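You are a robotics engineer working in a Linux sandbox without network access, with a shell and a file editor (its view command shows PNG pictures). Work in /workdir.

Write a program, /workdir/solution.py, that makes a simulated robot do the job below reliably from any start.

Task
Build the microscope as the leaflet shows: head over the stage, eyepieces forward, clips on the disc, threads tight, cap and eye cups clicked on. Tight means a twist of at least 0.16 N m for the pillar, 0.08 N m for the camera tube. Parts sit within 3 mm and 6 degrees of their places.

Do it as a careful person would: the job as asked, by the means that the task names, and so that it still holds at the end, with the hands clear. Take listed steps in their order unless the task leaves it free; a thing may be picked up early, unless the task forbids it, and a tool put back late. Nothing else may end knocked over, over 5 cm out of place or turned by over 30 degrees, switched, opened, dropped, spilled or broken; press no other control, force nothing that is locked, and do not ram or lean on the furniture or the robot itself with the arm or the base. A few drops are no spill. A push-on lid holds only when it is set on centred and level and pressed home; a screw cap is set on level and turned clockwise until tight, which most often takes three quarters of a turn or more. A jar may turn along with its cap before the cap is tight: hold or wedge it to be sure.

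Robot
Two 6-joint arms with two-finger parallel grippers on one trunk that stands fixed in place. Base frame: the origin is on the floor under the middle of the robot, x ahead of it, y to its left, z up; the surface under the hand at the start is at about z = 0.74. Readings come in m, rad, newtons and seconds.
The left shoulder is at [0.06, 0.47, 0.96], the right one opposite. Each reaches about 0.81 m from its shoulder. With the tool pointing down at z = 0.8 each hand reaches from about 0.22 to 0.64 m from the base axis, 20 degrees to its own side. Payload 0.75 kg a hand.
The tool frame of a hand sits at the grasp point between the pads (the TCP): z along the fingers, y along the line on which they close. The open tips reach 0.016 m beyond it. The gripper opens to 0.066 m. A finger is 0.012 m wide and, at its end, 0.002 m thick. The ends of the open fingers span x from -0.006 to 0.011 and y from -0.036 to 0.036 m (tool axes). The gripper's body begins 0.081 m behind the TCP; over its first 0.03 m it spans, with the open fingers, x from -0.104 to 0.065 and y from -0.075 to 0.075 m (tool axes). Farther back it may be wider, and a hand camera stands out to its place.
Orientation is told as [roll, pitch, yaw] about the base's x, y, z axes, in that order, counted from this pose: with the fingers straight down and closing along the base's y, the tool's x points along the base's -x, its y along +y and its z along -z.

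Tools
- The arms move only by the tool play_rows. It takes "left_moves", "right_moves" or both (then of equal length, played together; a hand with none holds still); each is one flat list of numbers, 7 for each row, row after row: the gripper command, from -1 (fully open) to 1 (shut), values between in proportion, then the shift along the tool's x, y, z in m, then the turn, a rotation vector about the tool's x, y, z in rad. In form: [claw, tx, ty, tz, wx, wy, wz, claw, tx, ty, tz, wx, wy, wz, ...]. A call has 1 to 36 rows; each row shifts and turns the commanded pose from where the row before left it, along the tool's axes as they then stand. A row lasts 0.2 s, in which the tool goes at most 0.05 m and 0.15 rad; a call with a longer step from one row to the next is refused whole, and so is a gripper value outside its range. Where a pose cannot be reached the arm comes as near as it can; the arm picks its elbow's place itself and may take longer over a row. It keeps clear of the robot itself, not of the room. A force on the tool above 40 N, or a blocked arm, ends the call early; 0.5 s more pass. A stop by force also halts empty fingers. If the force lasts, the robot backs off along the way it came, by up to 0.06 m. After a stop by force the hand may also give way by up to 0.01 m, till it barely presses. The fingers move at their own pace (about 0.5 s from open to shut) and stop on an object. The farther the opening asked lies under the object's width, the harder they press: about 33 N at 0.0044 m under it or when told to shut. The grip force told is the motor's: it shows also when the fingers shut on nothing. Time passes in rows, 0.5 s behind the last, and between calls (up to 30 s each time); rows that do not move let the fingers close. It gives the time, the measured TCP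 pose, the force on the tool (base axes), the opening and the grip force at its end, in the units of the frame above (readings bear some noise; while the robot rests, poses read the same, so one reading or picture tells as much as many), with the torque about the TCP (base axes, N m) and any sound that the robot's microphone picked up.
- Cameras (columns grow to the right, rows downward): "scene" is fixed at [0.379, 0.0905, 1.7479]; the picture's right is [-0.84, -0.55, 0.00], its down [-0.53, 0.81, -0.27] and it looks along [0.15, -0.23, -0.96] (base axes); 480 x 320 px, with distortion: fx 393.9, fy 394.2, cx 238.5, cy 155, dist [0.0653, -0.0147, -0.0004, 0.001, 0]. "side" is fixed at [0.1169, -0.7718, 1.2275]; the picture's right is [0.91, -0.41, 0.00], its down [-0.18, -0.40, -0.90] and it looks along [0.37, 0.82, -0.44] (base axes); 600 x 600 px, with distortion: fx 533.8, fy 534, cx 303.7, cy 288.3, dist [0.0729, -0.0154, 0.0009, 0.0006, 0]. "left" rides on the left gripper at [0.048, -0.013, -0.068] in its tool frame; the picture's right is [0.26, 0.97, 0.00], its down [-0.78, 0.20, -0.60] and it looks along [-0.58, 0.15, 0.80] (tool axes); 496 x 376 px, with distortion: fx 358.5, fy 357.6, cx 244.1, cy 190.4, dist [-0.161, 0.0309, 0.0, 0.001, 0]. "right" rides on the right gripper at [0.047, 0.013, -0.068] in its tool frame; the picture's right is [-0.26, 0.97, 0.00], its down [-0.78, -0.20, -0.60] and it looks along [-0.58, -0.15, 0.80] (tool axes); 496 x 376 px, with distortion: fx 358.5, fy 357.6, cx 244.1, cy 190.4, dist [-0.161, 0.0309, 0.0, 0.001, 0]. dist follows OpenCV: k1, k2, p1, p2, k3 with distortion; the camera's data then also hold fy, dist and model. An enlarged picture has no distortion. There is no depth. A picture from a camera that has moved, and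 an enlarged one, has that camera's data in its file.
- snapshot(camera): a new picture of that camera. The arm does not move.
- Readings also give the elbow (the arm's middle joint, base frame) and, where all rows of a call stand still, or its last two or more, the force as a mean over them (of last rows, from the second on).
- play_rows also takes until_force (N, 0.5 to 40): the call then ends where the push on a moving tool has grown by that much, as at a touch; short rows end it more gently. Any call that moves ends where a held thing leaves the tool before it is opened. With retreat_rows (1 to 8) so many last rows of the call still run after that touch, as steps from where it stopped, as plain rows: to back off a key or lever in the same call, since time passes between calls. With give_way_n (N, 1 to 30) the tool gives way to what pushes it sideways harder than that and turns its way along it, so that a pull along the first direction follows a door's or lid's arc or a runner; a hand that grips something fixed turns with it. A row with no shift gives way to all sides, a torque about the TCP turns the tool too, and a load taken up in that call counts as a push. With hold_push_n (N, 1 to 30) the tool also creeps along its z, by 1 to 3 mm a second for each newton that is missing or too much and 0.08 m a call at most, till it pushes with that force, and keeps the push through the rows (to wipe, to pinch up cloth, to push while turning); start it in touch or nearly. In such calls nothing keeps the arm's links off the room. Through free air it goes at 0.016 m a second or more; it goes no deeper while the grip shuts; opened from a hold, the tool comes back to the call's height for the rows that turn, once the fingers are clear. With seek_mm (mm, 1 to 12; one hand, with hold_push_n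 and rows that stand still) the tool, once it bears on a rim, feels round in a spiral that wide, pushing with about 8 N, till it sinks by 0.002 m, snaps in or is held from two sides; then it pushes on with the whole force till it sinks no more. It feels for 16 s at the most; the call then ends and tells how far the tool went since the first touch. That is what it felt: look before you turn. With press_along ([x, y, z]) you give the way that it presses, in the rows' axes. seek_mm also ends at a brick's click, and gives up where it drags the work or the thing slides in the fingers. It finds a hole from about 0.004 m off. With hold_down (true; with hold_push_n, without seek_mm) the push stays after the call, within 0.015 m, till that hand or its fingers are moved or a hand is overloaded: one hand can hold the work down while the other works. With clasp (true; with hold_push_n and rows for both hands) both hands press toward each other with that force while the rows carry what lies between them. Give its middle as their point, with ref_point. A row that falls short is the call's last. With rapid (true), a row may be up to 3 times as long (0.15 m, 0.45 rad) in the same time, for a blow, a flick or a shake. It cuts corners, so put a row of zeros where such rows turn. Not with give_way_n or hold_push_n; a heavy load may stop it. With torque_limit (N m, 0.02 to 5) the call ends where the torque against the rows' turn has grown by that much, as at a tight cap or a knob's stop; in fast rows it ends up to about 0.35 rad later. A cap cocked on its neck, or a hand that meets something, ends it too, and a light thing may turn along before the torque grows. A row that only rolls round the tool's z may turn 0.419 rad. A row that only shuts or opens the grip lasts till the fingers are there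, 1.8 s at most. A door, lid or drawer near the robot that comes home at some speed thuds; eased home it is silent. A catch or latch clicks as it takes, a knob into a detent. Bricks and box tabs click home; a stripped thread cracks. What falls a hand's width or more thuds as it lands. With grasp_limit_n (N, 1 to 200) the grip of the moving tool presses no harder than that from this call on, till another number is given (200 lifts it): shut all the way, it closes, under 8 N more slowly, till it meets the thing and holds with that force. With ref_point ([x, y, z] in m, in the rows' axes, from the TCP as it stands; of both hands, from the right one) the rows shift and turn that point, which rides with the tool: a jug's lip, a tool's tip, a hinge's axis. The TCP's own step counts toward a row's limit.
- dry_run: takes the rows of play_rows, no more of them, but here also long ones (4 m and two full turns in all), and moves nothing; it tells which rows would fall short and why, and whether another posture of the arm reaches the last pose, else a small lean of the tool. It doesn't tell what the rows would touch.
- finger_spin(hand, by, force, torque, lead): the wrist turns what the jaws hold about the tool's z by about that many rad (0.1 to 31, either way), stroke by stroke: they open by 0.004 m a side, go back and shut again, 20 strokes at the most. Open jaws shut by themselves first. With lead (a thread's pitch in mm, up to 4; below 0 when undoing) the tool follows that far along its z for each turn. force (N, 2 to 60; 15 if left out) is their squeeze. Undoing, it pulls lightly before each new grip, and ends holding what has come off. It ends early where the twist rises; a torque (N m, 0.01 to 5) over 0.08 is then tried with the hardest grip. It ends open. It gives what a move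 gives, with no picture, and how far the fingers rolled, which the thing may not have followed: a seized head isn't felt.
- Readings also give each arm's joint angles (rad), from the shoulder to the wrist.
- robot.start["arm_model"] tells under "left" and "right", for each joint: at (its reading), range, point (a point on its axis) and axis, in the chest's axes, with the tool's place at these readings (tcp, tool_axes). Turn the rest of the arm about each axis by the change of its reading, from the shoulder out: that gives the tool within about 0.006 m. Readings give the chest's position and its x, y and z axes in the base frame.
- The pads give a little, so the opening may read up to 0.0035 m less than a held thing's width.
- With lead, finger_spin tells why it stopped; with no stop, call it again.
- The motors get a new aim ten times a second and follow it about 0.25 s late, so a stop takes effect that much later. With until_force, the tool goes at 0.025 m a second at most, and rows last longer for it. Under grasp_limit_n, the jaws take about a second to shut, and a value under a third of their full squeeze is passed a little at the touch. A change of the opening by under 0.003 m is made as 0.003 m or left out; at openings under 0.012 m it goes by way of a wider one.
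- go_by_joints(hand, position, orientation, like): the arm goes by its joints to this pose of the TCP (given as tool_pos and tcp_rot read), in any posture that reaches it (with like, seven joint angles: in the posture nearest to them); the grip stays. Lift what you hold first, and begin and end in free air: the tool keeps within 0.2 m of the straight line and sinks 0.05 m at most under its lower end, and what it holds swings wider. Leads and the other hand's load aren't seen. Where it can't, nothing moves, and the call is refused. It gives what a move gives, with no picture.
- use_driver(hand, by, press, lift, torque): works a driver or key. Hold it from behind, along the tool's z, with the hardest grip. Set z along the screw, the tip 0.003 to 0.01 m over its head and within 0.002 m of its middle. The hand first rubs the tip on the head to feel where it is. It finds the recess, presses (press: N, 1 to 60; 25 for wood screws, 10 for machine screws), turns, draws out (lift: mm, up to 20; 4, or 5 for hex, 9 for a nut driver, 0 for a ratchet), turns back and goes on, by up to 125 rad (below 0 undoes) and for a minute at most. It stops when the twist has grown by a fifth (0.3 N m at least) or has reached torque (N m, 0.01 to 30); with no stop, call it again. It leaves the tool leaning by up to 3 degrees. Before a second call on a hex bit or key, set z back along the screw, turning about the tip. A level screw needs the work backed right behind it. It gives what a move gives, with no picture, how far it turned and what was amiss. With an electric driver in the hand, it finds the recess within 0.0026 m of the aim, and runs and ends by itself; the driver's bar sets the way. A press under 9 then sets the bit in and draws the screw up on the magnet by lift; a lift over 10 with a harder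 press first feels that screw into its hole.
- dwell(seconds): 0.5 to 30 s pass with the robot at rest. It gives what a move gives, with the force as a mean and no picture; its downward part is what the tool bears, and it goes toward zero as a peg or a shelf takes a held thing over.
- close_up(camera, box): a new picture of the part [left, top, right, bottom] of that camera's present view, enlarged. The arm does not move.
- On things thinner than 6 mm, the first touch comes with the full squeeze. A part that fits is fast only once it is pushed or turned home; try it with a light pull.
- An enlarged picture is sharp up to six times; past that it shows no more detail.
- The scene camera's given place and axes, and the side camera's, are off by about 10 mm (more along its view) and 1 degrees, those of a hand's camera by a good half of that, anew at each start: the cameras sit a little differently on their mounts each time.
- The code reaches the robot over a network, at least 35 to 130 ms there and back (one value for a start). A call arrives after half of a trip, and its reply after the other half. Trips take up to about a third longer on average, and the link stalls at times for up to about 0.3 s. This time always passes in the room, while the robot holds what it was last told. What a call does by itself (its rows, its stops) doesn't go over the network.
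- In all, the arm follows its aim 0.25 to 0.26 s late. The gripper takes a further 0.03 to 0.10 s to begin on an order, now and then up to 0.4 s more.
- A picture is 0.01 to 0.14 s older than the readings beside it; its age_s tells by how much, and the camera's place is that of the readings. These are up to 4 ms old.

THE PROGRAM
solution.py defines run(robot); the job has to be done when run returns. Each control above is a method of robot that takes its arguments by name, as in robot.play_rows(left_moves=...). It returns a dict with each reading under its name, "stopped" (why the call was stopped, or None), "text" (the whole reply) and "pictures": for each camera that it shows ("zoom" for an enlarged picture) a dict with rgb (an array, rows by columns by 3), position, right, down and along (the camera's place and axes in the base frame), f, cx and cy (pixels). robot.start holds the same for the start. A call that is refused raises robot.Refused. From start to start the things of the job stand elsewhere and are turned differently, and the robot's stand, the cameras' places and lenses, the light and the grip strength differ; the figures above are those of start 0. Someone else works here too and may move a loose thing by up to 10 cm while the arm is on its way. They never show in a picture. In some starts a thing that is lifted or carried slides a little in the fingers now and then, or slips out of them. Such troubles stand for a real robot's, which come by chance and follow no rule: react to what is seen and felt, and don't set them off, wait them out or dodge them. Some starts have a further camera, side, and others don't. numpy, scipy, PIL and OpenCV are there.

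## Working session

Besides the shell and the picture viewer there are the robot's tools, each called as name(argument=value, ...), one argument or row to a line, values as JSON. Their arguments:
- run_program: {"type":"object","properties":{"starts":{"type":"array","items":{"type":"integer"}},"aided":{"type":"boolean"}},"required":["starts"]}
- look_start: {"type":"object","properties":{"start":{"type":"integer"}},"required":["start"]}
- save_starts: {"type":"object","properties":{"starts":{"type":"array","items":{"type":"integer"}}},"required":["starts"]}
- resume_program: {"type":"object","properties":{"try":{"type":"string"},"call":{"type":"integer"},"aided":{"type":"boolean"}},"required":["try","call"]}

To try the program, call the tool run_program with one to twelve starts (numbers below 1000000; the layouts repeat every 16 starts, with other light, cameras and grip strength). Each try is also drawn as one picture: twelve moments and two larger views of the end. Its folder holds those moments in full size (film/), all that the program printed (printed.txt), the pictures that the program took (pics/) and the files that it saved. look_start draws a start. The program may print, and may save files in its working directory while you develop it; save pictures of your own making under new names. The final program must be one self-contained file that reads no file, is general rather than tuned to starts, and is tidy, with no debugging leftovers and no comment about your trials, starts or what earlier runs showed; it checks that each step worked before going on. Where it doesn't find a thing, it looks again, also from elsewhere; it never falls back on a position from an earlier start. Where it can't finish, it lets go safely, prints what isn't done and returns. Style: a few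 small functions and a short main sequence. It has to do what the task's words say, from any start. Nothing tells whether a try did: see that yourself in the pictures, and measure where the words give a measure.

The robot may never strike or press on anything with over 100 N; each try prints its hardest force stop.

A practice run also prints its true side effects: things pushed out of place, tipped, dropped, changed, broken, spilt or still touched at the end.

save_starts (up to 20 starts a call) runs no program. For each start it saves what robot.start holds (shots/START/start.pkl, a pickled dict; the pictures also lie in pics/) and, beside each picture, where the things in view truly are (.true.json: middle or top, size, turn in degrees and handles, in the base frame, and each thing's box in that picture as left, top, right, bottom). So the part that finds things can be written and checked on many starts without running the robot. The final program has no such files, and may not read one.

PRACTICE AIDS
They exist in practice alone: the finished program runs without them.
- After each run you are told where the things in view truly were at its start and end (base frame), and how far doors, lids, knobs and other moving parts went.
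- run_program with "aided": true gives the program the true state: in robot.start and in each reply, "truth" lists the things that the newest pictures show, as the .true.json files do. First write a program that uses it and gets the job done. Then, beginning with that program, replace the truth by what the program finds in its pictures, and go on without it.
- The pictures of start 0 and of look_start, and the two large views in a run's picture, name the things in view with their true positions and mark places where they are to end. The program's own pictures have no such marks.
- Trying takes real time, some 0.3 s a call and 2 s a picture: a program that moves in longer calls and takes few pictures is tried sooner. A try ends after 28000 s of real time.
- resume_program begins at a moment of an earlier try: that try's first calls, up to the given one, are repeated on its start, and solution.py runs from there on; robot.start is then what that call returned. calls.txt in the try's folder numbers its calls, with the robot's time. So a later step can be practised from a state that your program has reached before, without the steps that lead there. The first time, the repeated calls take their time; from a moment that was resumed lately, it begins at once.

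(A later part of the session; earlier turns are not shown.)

```bash
cd /workdir; ls; ls src dev; wc -l src/*.py
```

```text
__pycache__
dev
pics
runs
shots
solution.py
src
start0
t1.py
dev:
ba.py
ba1.py
ba2.py
ba3.py
cover.py
draw.py
ed.py
err.pkl
err1.py
err2.py
expB.py
expC.py
expD.py
expE.py
expF.py
fing.py
fric.py
geo.py
hook.py
kin.py
lg.sh
lib.py
m1.py
m10.py
m2.py
m3.py
m4.py
m5.py
m6.py
m7.py
m8.py
m9.py
mg.py
mh.py
mk.sh
mont.py
params.json
plot.py
sets.pkl
sets2.pkl
t.py
tr.py
truth.py
util.py
vis.py

src:
a_kin.py
b_shapes.py
c_vision.py
d_arm.py
e_room.py
f_calib.py
h_handle.py
i_build.py
  102 src/a_kin.py
  126 src/b_shapes.py
  154 src/c_vision.py
  237 src/d_arm.py
  173 src/e_room.py
   74 src/f_calib.py
  281 src/h_handle.py
  234 src/i_build.py
 1381 total
```

```bash
cd /workdir; cat src/a_kin.py src/b_shapes.py src/c_vision.py
```

```text
"""Builds the microscope: finds the parts, calibrates both arms on the base, then fits part after part by sight and feel."""
import copy
import itertools
from functools import cached_property

import cv2
import numpy as np
from scipy.optimize import least_squares
from scipy.spatial import cKDTree
from scipy.spatial.transform import Rotation

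# ---------------------------------------------------------------- poses and arm geometry

UP = np.array([0.0, 0.0, 1.0])
DOWN_AXES = np.diag([-1.0, 1.0, -1.0])
UPPER, FORE, HAND, KINK = 0.30594, 0.3, 0.1998, 0.1965
LOW = np.array([-3.0, -1.55, 0.12, -3.0, 0.12, -3.0])
HIGH = np.array([3.0, 1.38, 2.85, 3.0, 2.15, 3.0])


def frame(p=(0, 0, 0), R=np.eye(3)):
    T = np.eye(4)
    T[:3, :3], T[:3, 3] = R, p
    return T


def rot(v):
    return cv2.Rodrigues(np.array(v, float))[0]


def turn_of(R):
    return Rotation.from_matrix(R).as_rotvec()


def inv(T):
    return frame(-T[:3, :3].T @ T[:3, 3], T[:3, :3].T)


def put(points, T):
    return points @ T[:3, :3].T + T[:3, 3]


def twist(A, B):
    """The shift and turn from pose A to pose B in the axes that both are given in."""
    return np.r_[B[:3, 3] - A[:3, 3], turn_of(B[:3, :3] @ A[:3, :3].T)]


def moved(T, d):
    return T @ frame(d[:3], rot(d[3:]))


def shifted(T, d):
    return frame(d) @ T


def yawed(p, yaw=0.0):
    return frame(p, rot([0, 0, yaw]))


def tool(p, heading, tilt, roll=0.0):
    """A tool pose with the fingers tilted from straight down toward the heading."""
    return frame(p, rot([0, 0, heading]) @ rot([0, -tilt, 0]) @ DOWN_AXES @ rot([0, 0, roll]))


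def forward(shoulder, q):
    """Tool pose, joint axes and joint places for heading, lift, elbow and the three wrist angles."""
    R, p, axes, places = np.eye(3), shoulder, [], []
    for k, length, a in zip((2, 1, 1, 2, 1, 2), (0, UPPER, FORE, 0, 0, HAND), q):
        axes.append(R[:, k])
        places.append(p)
        R = R @ rot(np.eye(3)[k] * a)
        p = p + R[:, 2] * length
    return frame(p, R), np.array(axes), np.array(places)


def jacobian(shoulder, q):
    T, axes, places = forward(shoulder, q)
    return np.vstack([np.cross(axes, T[:3, 3] - places).T, axes.T])


def weight(shoulder, q):
    """The moment of the arm's own weight about each joint."""
    T, axes, at = forward(shoulder, q)
    links = [(1, 0.8, at[1] + at[2]), (3, 0.8, at[2] + at[4]), (5, 1.0, at[4] + T[:3, 3])]
    return sum((np.cross(mid / 2 - at, -9.8 * mass * UP) * axes).sum(1) * (np.arange(6) <= last)
               for last, mass, mid in links)


def inverse(shoulder, T, near=None):
    """Joint angles for a tool pose, with the wrist bent one way and wound as in the given posture; None out of reach."""
    w = T[:3, 3] - HAND * T[:3, 2] - shoulder
    c = (w @ w - UPPER ** 2 - FORE ** 2) / (2 * UPPER * FORE)
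    if abs(c) >= 1:
        return None
    bend = np.arccos(c)
    heading = np.arctan2(w[1], w[0])
    lift = np.arctan2(np.hypot(w[0], w[1]), w[2]) - np.arctan2(FORE * np.sin(bend), UPPER + FORE * c)
    R = (rot([0, 0, heading]) @ rot([0, lift + bend, 0])).T @ T[:3, :3]
    wrist = np.array([np.arctan2(R[1, 2], R[0, 2]), np.arccos(np.clip(R[2, 2], -1, 1)), np.arctan2(R[2, 1], -R[2, 0])])
    if near is not None:
        wrist = near[3:] + (wrist - near[3:] + np.pi) % (2 * np.pi) - np.pi
    return np.r_[heading, lift, bend, wrist]


# ---------------------------------------------------------------- shapes (sizes in mm)

BLACK, GREY, RED, STEEL, WHITE = 0.05, 0.15, 0.35, 0.6, 0.9


class Mesh:
    """Quads and their edges, joined from solids that are given as stacks of rings."""

    def __init__(self, *solids):
        v, f, e, side, tone = [], [], [], [], []
        for rings, shade in solids:
            K, N, _ = rings.shape
            k, n = np.meshgrid(np.arange(K), np.arange(N), indexing="ij")
            first = sum(map(len, v))
            ids = lambda *steps: first + np.stack([(k + a) % K * N + (n + b) % N for a, b in steps], -1).reshape(K * N, -1)
            v.append(rings.reshape(-1, 3) / 1000)
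            f.append(ids((0, 0), (0, 1), (1, 1), (1, 0)))
            e += [ids((0, 0), (0, 1)), ids((0, 0), (1, 0))]
            side += [ids((0, 0), (-1, 0)), ids((0, 0), (0, -1))]
            tone.append(np.repeat(np.broadcast_to(shade, K), N))
        self.v, self.f, e, side, self.tone = map(np.concatenate, (v, f, e, side, tone))
        quad = self.v[self.f]
        n = np.cross(quad[:, 2] - quad[:, 0], quad[:, 3] - quad[:, 1])
        self.n = n / (np.linalg.norm(n, axis=1, keepdims=True) + 1e-18)
        real = np.linalg.norm(self.v[e[:, 0]] - self.v[e[:, 1]], axis=1) > 1e-5
        self.e, self.side = e[real], side[real]
        a, b = self.side.T
        self.crease = ((self.n[a] * self.n[b]).sum(1) < 0.85) | (self.tone[a] != self.tone[b])
        self.middle = (self.v.min(0) + self.v.max(0)) / 2

    def cloud(self, spacing):
        """Points spread over the surface."""
        points = []
        for a, b, c, d in self.v[self.f]:
            u, w = (np.linspace(0, 1, 2 + int(np.linalg.norm(side, axis=1).max() / spacing))
                    for side in ([b - a, c - d], [d - a, c - b]))
            near, far = a + np.outer(u, b - a), d + np.outer(u, c - d)
            points.append((near + w[:, None, None] * (far - near)).reshape(-1, 3))
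        points = np.concatenate(points)
        return points[np.unique(np.rint(points / spacing), axis=0, return_index=True)[1]]

    @cached_property
    def tree(self):
        return cKDTree(self.cloud(0.003))

    @cached_property
    def coarse(self):
        return self.cloud(0.012)


def at(x=0, y=0, z=0, turn=(0, 0, 0)):
    return frame((x, y, z), rot(np.radians(turn)))


def lathe(profile, tone, place=np.eye(4), n=48):
    r, z = np.array(profile, float).T
    a = np.arange(n) * 2 * np.pi / n
    return put(np.stack([np.outer(r, np.cos(a)), np.outer(r, np.sin(a)), np.outer(z, np.ones(n))], -1), place), tone


def rod(r, z0, z1, bevel=0):
    return [(0, z0), (r, z0), *([(r, z1 - bevel)] if bevel else []), (r - bevel, z1), (0, z1)]


def ring(bore, r, z0, z1, funnel=0, bevel=0):
    return [(bore, z0), *rod(r, z0, z1, bevel)[1:-1], (bore + funnel, z1), *([(bore, z1 - funnel)] if funnel else [])]


def loft(sections, tone, place=np.eye(4)):
    ends = [[np.mean(s, 0)] * len(s) for s in (sections[0], sections[-1])]
    return put(np.array([ends[0], *sections, ends[1]], float), place), tone


def plate(x0, x1, y, z, corner):
    a = np.radians(np.arange(4)[:, None] * 90 + np.linspace(0, 90, 6)).ravel()
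    hubs = [[x1 - corner, y - corner], [x0 + corner, y - corner], [x0 + corner, corner - y], [x1 - corner, corner - y]]
    return np.c_[np.repeat(hubs, 6, 0) + corner * np.c_[np.cos(a), np.sin(a)], np.full(24, z)]


def slab(x0, x1, y, z0, z1, corner, tone, below=0, above=0):
    """A box with round corners, and with its lower and upper edges rounded by these radii."""
    arc = lambda r: [(r - r * np.cos(a), r - r * np.sin(a)) for a in np.radians([0, 30, 60, 90])[:4 if r else 1]]
    levels = [(d, z0 + h) for d, h in arc(below)[::-1]] + [(d, z1 - h) for d, h in arc(above)]
    return loft([plate(x0 + d, x1 - d, y - d, z, corner - d) for d, z in levels], tone)


def fingers(gap):
    """Both fingers in the tool frame, for an opening in m."""
    g = gap * 500
    section = lambda x0, x1, i, o0, o1, z, s: [(x1, s * (g + i), z), (x1, s * (g + o1), z), (x0, s * (g + o0), z), (x0, s * (g + i), z)][::s]
    return Mesh(*[loft([section(-23, 15, 5.3, 18.5, 23.5, -34, s), section(-5, 5, 0, 1.6, 1.6, 16, s)], BLACK) for s in (1, -1)])


def ocular(side):
    """The mouth of one of the head's two slanted tubes."""
    return at(-43.2, 30 * side, 111.6, (0, -30, 0))


SHAPES = {
    "base": Mesh(slab(-105, 105, 75, 0, 22, 16, WHITE, 2.5, 2.5), lathe(ring(28.6, 32.4, 22, 23.8), BLACK, at(-28)),
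                 *[lathe(ring(3.5, 7.8, 22, 30.2, 1.5, 0.8), STEEL, at(-28, y), 24) for y in (54, -54)],
                 lathe(rod(18.4, 22, 24.8), WHITE, at(71.8), 32), lathe(rod(4.8, 24.8, 39, 1), STEEL, at(71.8), 24)),
    "disc": Mesh(lathe(rod(28, 0.5, 8.3), WHITE)),
    "clip": Mesh(lathe(rod(2.5, 0, 8), STEEL, n=16), lathe(rod(6.5, 9, 21.7, 1), STEEL, n=24), slab(-4, 38, 4.5, 8, 9, 0.2, STEEL)),
    "pillar": Mesh(lathe([(0, 0), (14, 0), (14, 84.7), (11, 84.7), (11, 168), (9.1, 171), (5.8, 171), (5.8, 177.3), (5.2, 178), (0, 178)], STEEL)),
    "collar": Mesh(lathe(ring(11.5, 19, 0, 14, 1.2), BLACK)),
    "arm": Mesh(slab(-20.1, 20.1, 20.1, 0, 52, 5.5, WHITE), lathe(rod(12.1, 52, 52.1), GREY, n=32),
                slab(-54, -20, 17.1, 0, 46, 2.7, WHITE, 0, 2.5), slab(-71, -53, 14, 0, 17.5, 1, WHITE),
                lathe(ring(25.5, 32, 0, 17.8, 2), WHITE, at(-100.2)),
                *[lathe(rod(15.7, 22, 36, 1.5), BLACK, at(-36.1, 0, 26, (90 * s, 0, 0)), 24) for s in (1, -1)]),
    "cap": Mesh(lathe(rod(13, 0, 16, 3), BLACK)),
    "head": Mesh(lathe([(0, 0), (23.3, 0), (24.8, 1.5), (24.8, 45.7), (0, 45.7)], BLACK), slab(-32, 33.4, 28.6, 45.7, 87.7, 11, WHITE, 2.7, 2.7),
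                 lathe(rod(15, 87.7, 90.5), BLACK, at(15.8), 32), lathe(rod(10.5, 90.5, 98.6, 1), STEEL, at(15.8), 32),
                 *[lathe(ring(11.9, 15, -22, 0, 1.2, 0.5), BLACK, ocular(s), 32) for s in (1, -1)],
                 *[lathe([(0, -54), (17.7, -54), (18, -27), (15, -22), (0, -22)], [WHITE] * 3 + [GREY] * 2, ocular(s), 32) for s in (1, -1)]),
    "tube": Mesh(lathe([(0, 0), (15.1, 0), (15.1, 42.5), (14.6, 44), (13.2, 44), (12, 42.7), (12, 22), (0, 22)], STEEL)),
    "camera": Mesh(lathe([(0, 0), (11.5, 0), (11.5, 20), (20, 20), (20, 48), (18, 50), (9, 50), (0, 50)], [BLACK] * 2 + [RED] * 4 + [BLACK] * 2)),
    "eyepiece": Mesh(lathe([(0, 0), (11.5, 0), (11.5, 19), (14.9, 19), (14.9, 35), (12, 35), (12, 42), (11, 43), (9, 43), (0, 43)],
                           [STEEL] * 2 + [BLACK] * 6 + [GREY] * 2)),
    "cup": Mesh(lathe([(12.4, 0), (15.8, 0), (15.8, 7.5), (18, 9.3), (18, 16.9), (15.9, 16.9), (13.5, 14.6), (13.5, 9.1), (12.4, 9.1)], BLACK)),
    "rest": Mesh(slab(-24, 24, 104, 0, 16, 3.5, GREY)),
    "cradle": Mesh(lathe(ring(12, 24, 0, 19.5), GREY)),
    "foot": Mesh(lathe(rod(34, 0, 7.5), GREY)),
}


# ---------------------------------------------------------------- fitting shapes to pictures

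class View:
    """An undistorted picture and the pose of its camera."""

    def __init__(self, picture):
        axes = np.array([picture["right"], picture["down"], picture["along"]]).T
        self.T = frame(picture["position"], Rotation.from_matrix(axes).as_matrix())
        self.f, self.centre, self.rgb = picture["f"], np.array([picture["cx"], picture["cy"]]), picture["rgb"]
        self.size = np.array(self.rgb.shape[1::-1])

    @cached_property
    def image(self):
        return cv2.GaussianBlur(np.sqrt(self.rgb.astype(np.float32) + 6) * 16, (0, 0), 0.7)

    @cached_property
    def slopes(self):
        grey = cv2.GaussianBlur(self.image, (0, 0), 1.0).mean(2)
        g = np.stack([cv2.Sobel(grey, -1, 1, 0), cv2.Sobel(grey, -1, 0, 1)], -1) / 8
        return g / (np.linalg.norm(g, axis=2, keepdims=True) + 2)

    def pixels(self, X):
        return self.centre + self.f * X[..., :2] / np.maximum(X[..., 2:], 1e-4)


def first_hit(X, scene):
    """Depth and tone of the nearest face on the rays through the camera-frame points X."""
    u = X[:, :2] / X[:, 2:]
    depth, tone = np.full(len(X), 9.0), np.full(len(X), -1.0)
    for mesh, T in scene:
        V, n = put(mesh.v, T), mesh.n @ T[:3, :3].T
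        d = (n * V[mesh.f[:, 0]]).sum(1)
        facing = (d < 0) & (V[mesh.f, 2].min(1) > 0.004)
        if not facing.any():
            continue
        quad = (V[:, :2] / np.maximum(V[:, 2:], 1e-4))[mesh.f[facing]]
        low, high = quad.min(1), quad.max(1)
        near = np.flatnonzero(((u >= low.min(0)) & (u <= high.max(0))).all(1))
        x, y = u[near, :1], u[near, 1:]
        i, j = np.nonzero((x >= low[:, 0]) & (x <= high[:, 0]) & (y >= low[:, 1]) & (y <= high[:, 1]))
        a = quad[j] - u[near[i], None]
        b = np.roll(a, -1, 1)
        inside = (a[..., 0] * b[..., 1] - a[..., 1] * b[..., 0] <= 1e-14).all(1)
        i, j = near[i[inside]], np.flatnonzero(facing)[j[inside]]
        z = d[j] / ((n[j, :2] * u[i]).sum(1) + n[j, 2])
        np.minimum.at(depth, i, z)
        tone[i[z <= depth[i]]] = mesh.tone[j[z <= depth[i]]]
    return depth, tone


def normals(view, P, D, T):
    uv = view.pixels(put(P, T))
    d = view.pixels(put(P + 1e-4 * D, T)) - uv
    return uv, d[:, ::-1] * [-1, 1] / (np.linalg.norm(d, axis=1, keepdims=True) + 1e-12)


def outline(view, mesh, T, others, count=400):
    """Visible edge points of a mesh: their places and directions in it, and the sign of the step in brightness."""
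    V = put(mesh.v, T)
    a, b = (((mesh.n @ T[:3, :3].T) * V[mesh.f[:, 0]]).sum(1) < 0)[mesh.side].T
    uv = view.pixels(V[mesh.e])
    k = np.flatnonzero(((a != b) | (a & b & mesh.crease)) & (V[mesh.e, 2].min(1) > 0.01)
                       & ((uv.max(1) > 0) & (uv.min(1) < view.size)).all(1))
    if not len(k):
        return np.zeros((0, 3)), np.zeros((0, 3)), np.zeros(0)
    run = np.cumsum(np.linalg.norm(uv[k, 1] - uv[k, 0], axis=1))
    s = np.arange(0.5, run[-1], np.clip(run[-1] / count / 2, 2.5, 8))
    i = np.searchsorted(run, s)
    start, end = mesh.v[mesh.e[k[i]]].transpose(1, 0, 2)
    P = end + (start - end) * ((run[i] - s) / np.diff(np.r_[0, run])[i])[:, None]
    D = (end - start) / np.linalg.norm(end - start, axis=1, keepdims=True)
    uv, n = normals(view, P, D, T)
    seen = ((uv > 3) & (uv < view.size - 4)).all(1)
    P, D, n, crease = P[seen], D[seen], n[seen], mesh.crease[k[i]][seen]
    X = put(P, T)
    step = 0.6 * np.c_[n, np.zeros(len(n))] * X[:, 2:] / view.f
    z, tone = (a.reshape(2, -1) for a in first_hit(np.r_[X - step, X + step], [(mesh, T), *others]))
    z = z - X[:, 2]
    keep = (z.max(0) > -0.0006) & (z.min(0) > -0.004) & (
        (tone[0] != tone[1]) | (abs(z[0] - z[1]) > 0.002) | crease & (abs(z).max(0) < 0.002))
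    tone = np.where(tone < 0, 0.5, tone)
    sign = np.sign(tone[1] - tone[0]) * (abs(tone[1] - tone[0]) > 0.3) * (tone.min(0) < 0.2)
    return P[keep], D[keep], sign[keep]


def nearest_edges(view, uv, n, sign, reach):
    """The offset along each normal to the best picture edge nearby, and that edge's weight."""
    s = np.arange(-np.ceil(reach) - 1, np.ceil(reach) + 1.01, 0.5)
    lines = [uv[:, None] + s[:, None] * n[:, None] + side * n[:, None, ::-1] * [-1, 1] for side in (-1.5, 0, 1.5)]
    values = sum(cv2.remap(view.image, m.astype(np.float32), None, cv2.INTER_LINEAR, borderMode=cv2.BORDER_REPLICATE) for m in lines) / 3
    s, g = s[1:-1], values[:, 2:] - values[:, :-2]
    e = np.linalg.norm(g, axis=2) / 1.73 * (g.sum(2) * sign[:, None] >= 0)
    mid = e[:, 1:-1]
    score = ((mid >= e[:, :-2]) & (mid > e[:, 2:])) * np.sqrt(mid) * np.exp(-0.5 * (s[1:-1] / (0.6 * reach)) ** 2)
    i, j = np.arange(len(e)), score.argmax(1) + 1
    a, b, c = e[i, j - 1], e[i, j], e[i, j + 1]
    offset = np.clip(s[j] + 0.25 * (a - c) / np.minimum(a - 2 * b + c, -1e-6), -reach - 1, reach + 1)
    return offset, (score.max(1) > 0) * b * b / (b * b + 16)


def fit(view, mesh, T, prior, spread, others=(), reaches=(8, 6, 4, 3, 2, 2, 1.5, 1.5)):
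    """Refines a camera-frame pose on the picture's edges; also gives the share of the outline that is found."""
    stiffness = 1 / np.array(spread) ** 2
    for count, reach in enumerate(reaches):
        if count % 2 == 0:
            P, D, sign = outline(view, mesh, T, others)
        if len(P) < 12:
            return T, 0.0
        uv, n = normals(view, P, D, T)
        offset, strength = nearest_edges(view, uv, n, sign, reach)
        X = put(P, T)
        g = (np.c_[n, -(n * X[:, :2]).sum(1) / X[:, 2]] * view.f / X[:, 2:]) @ T[:3, :3]
        A, d = np.c_[g, np.cross(P, g)], np.zeros(6)
        pull = stiffness * twist(np.eye(4), inv(T) @ prior)
        for _ in range(5):
            w = 0.3 * strength / (1 + ((offset - A @ d) / (0.3 * reach)) ** 2) ** 2
            d = np.linalg.solve(A.T @ (A * w[:, None]) + np.diag(stiffness), A.T @ (w * offset) + pull)
        T = moved(T, d)
    return T, float(np.mean(strength * np.exp(-(offset - A @ d) ** 2 / 2)))


def slide(view, mesh, T, span, others=(), give=None):
    """Slides the outline over the picture by up to span pixels; gives the best overlay's pose and score.

    The camera is taken to have turned; with give, the thing to have shifted, by so much more easily along each of its axes."""
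    P, D, sign = outline(view, mesh, T, others, 150)
    if len(P) < 12:
        return T, 0.0
    uv, n = normals(view, P, D, T)
    slopes, total = np.pad(view.slopes, ((span, span), (span, span), (0, 0))), 0
    for (u, v), normal, s in zip(np.rint(uv).astype(int), n.astype(np.float32), sign):
        c = slopes[v:v + 2 * span + 1, u:u + 2 * span + 1] @ normal
        c = np.maximum(c * float(s), 0) * 1.26 if s else abs(c)
        total = total + c * c * c
    step = np.array(np.unravel_index(total.argmax(), total.shape))[::-1] - span
    a = put(P, T).mean(0)
    b = np.r_[a[:2] / a[2] + step / view.f, 1]
    if give is None:
        return frame(R=rot(np.cross(a, b) / np.linalg.norm(a) / np.linalg.norm(b))) @ T, total.max() / len(uv)
    across = np.c_[np.eye(2), -b[:2]]
    return T @ frame(np.linalg.pinv(across @ (T[:3, :3] * give)) @ across @ -a * give), total.max() / len(uv)


def search(view, mesh, starts, spread, others, span):
    """The best of the fits that begin at these poses or up to span (m) beside them; the first pose is the likeliest."""
    found, give = [], np.array(spread[:3]) + 0.15 * max(spread[:3])
    for start in starts:
        pixels = int(np.clip(view.f * span / np.linalg.norm(put(mesh.middle, start)), 4, 60))
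        for T in (start, slide(view, mesh, start, pixels, others, give)[0]):
            T, quality = fit(view, mesh, T, start, spread, others, (6, 5, 4, 3, 2, 2, 1.5, 1.5))
            found.append((quality - 0.04 * (start is not starts[0]) - 2 * np.linalg.norm((T - start)[:3, 3]), T, quality))
    return max(found, key=lambda option: option[0])[1:]
```

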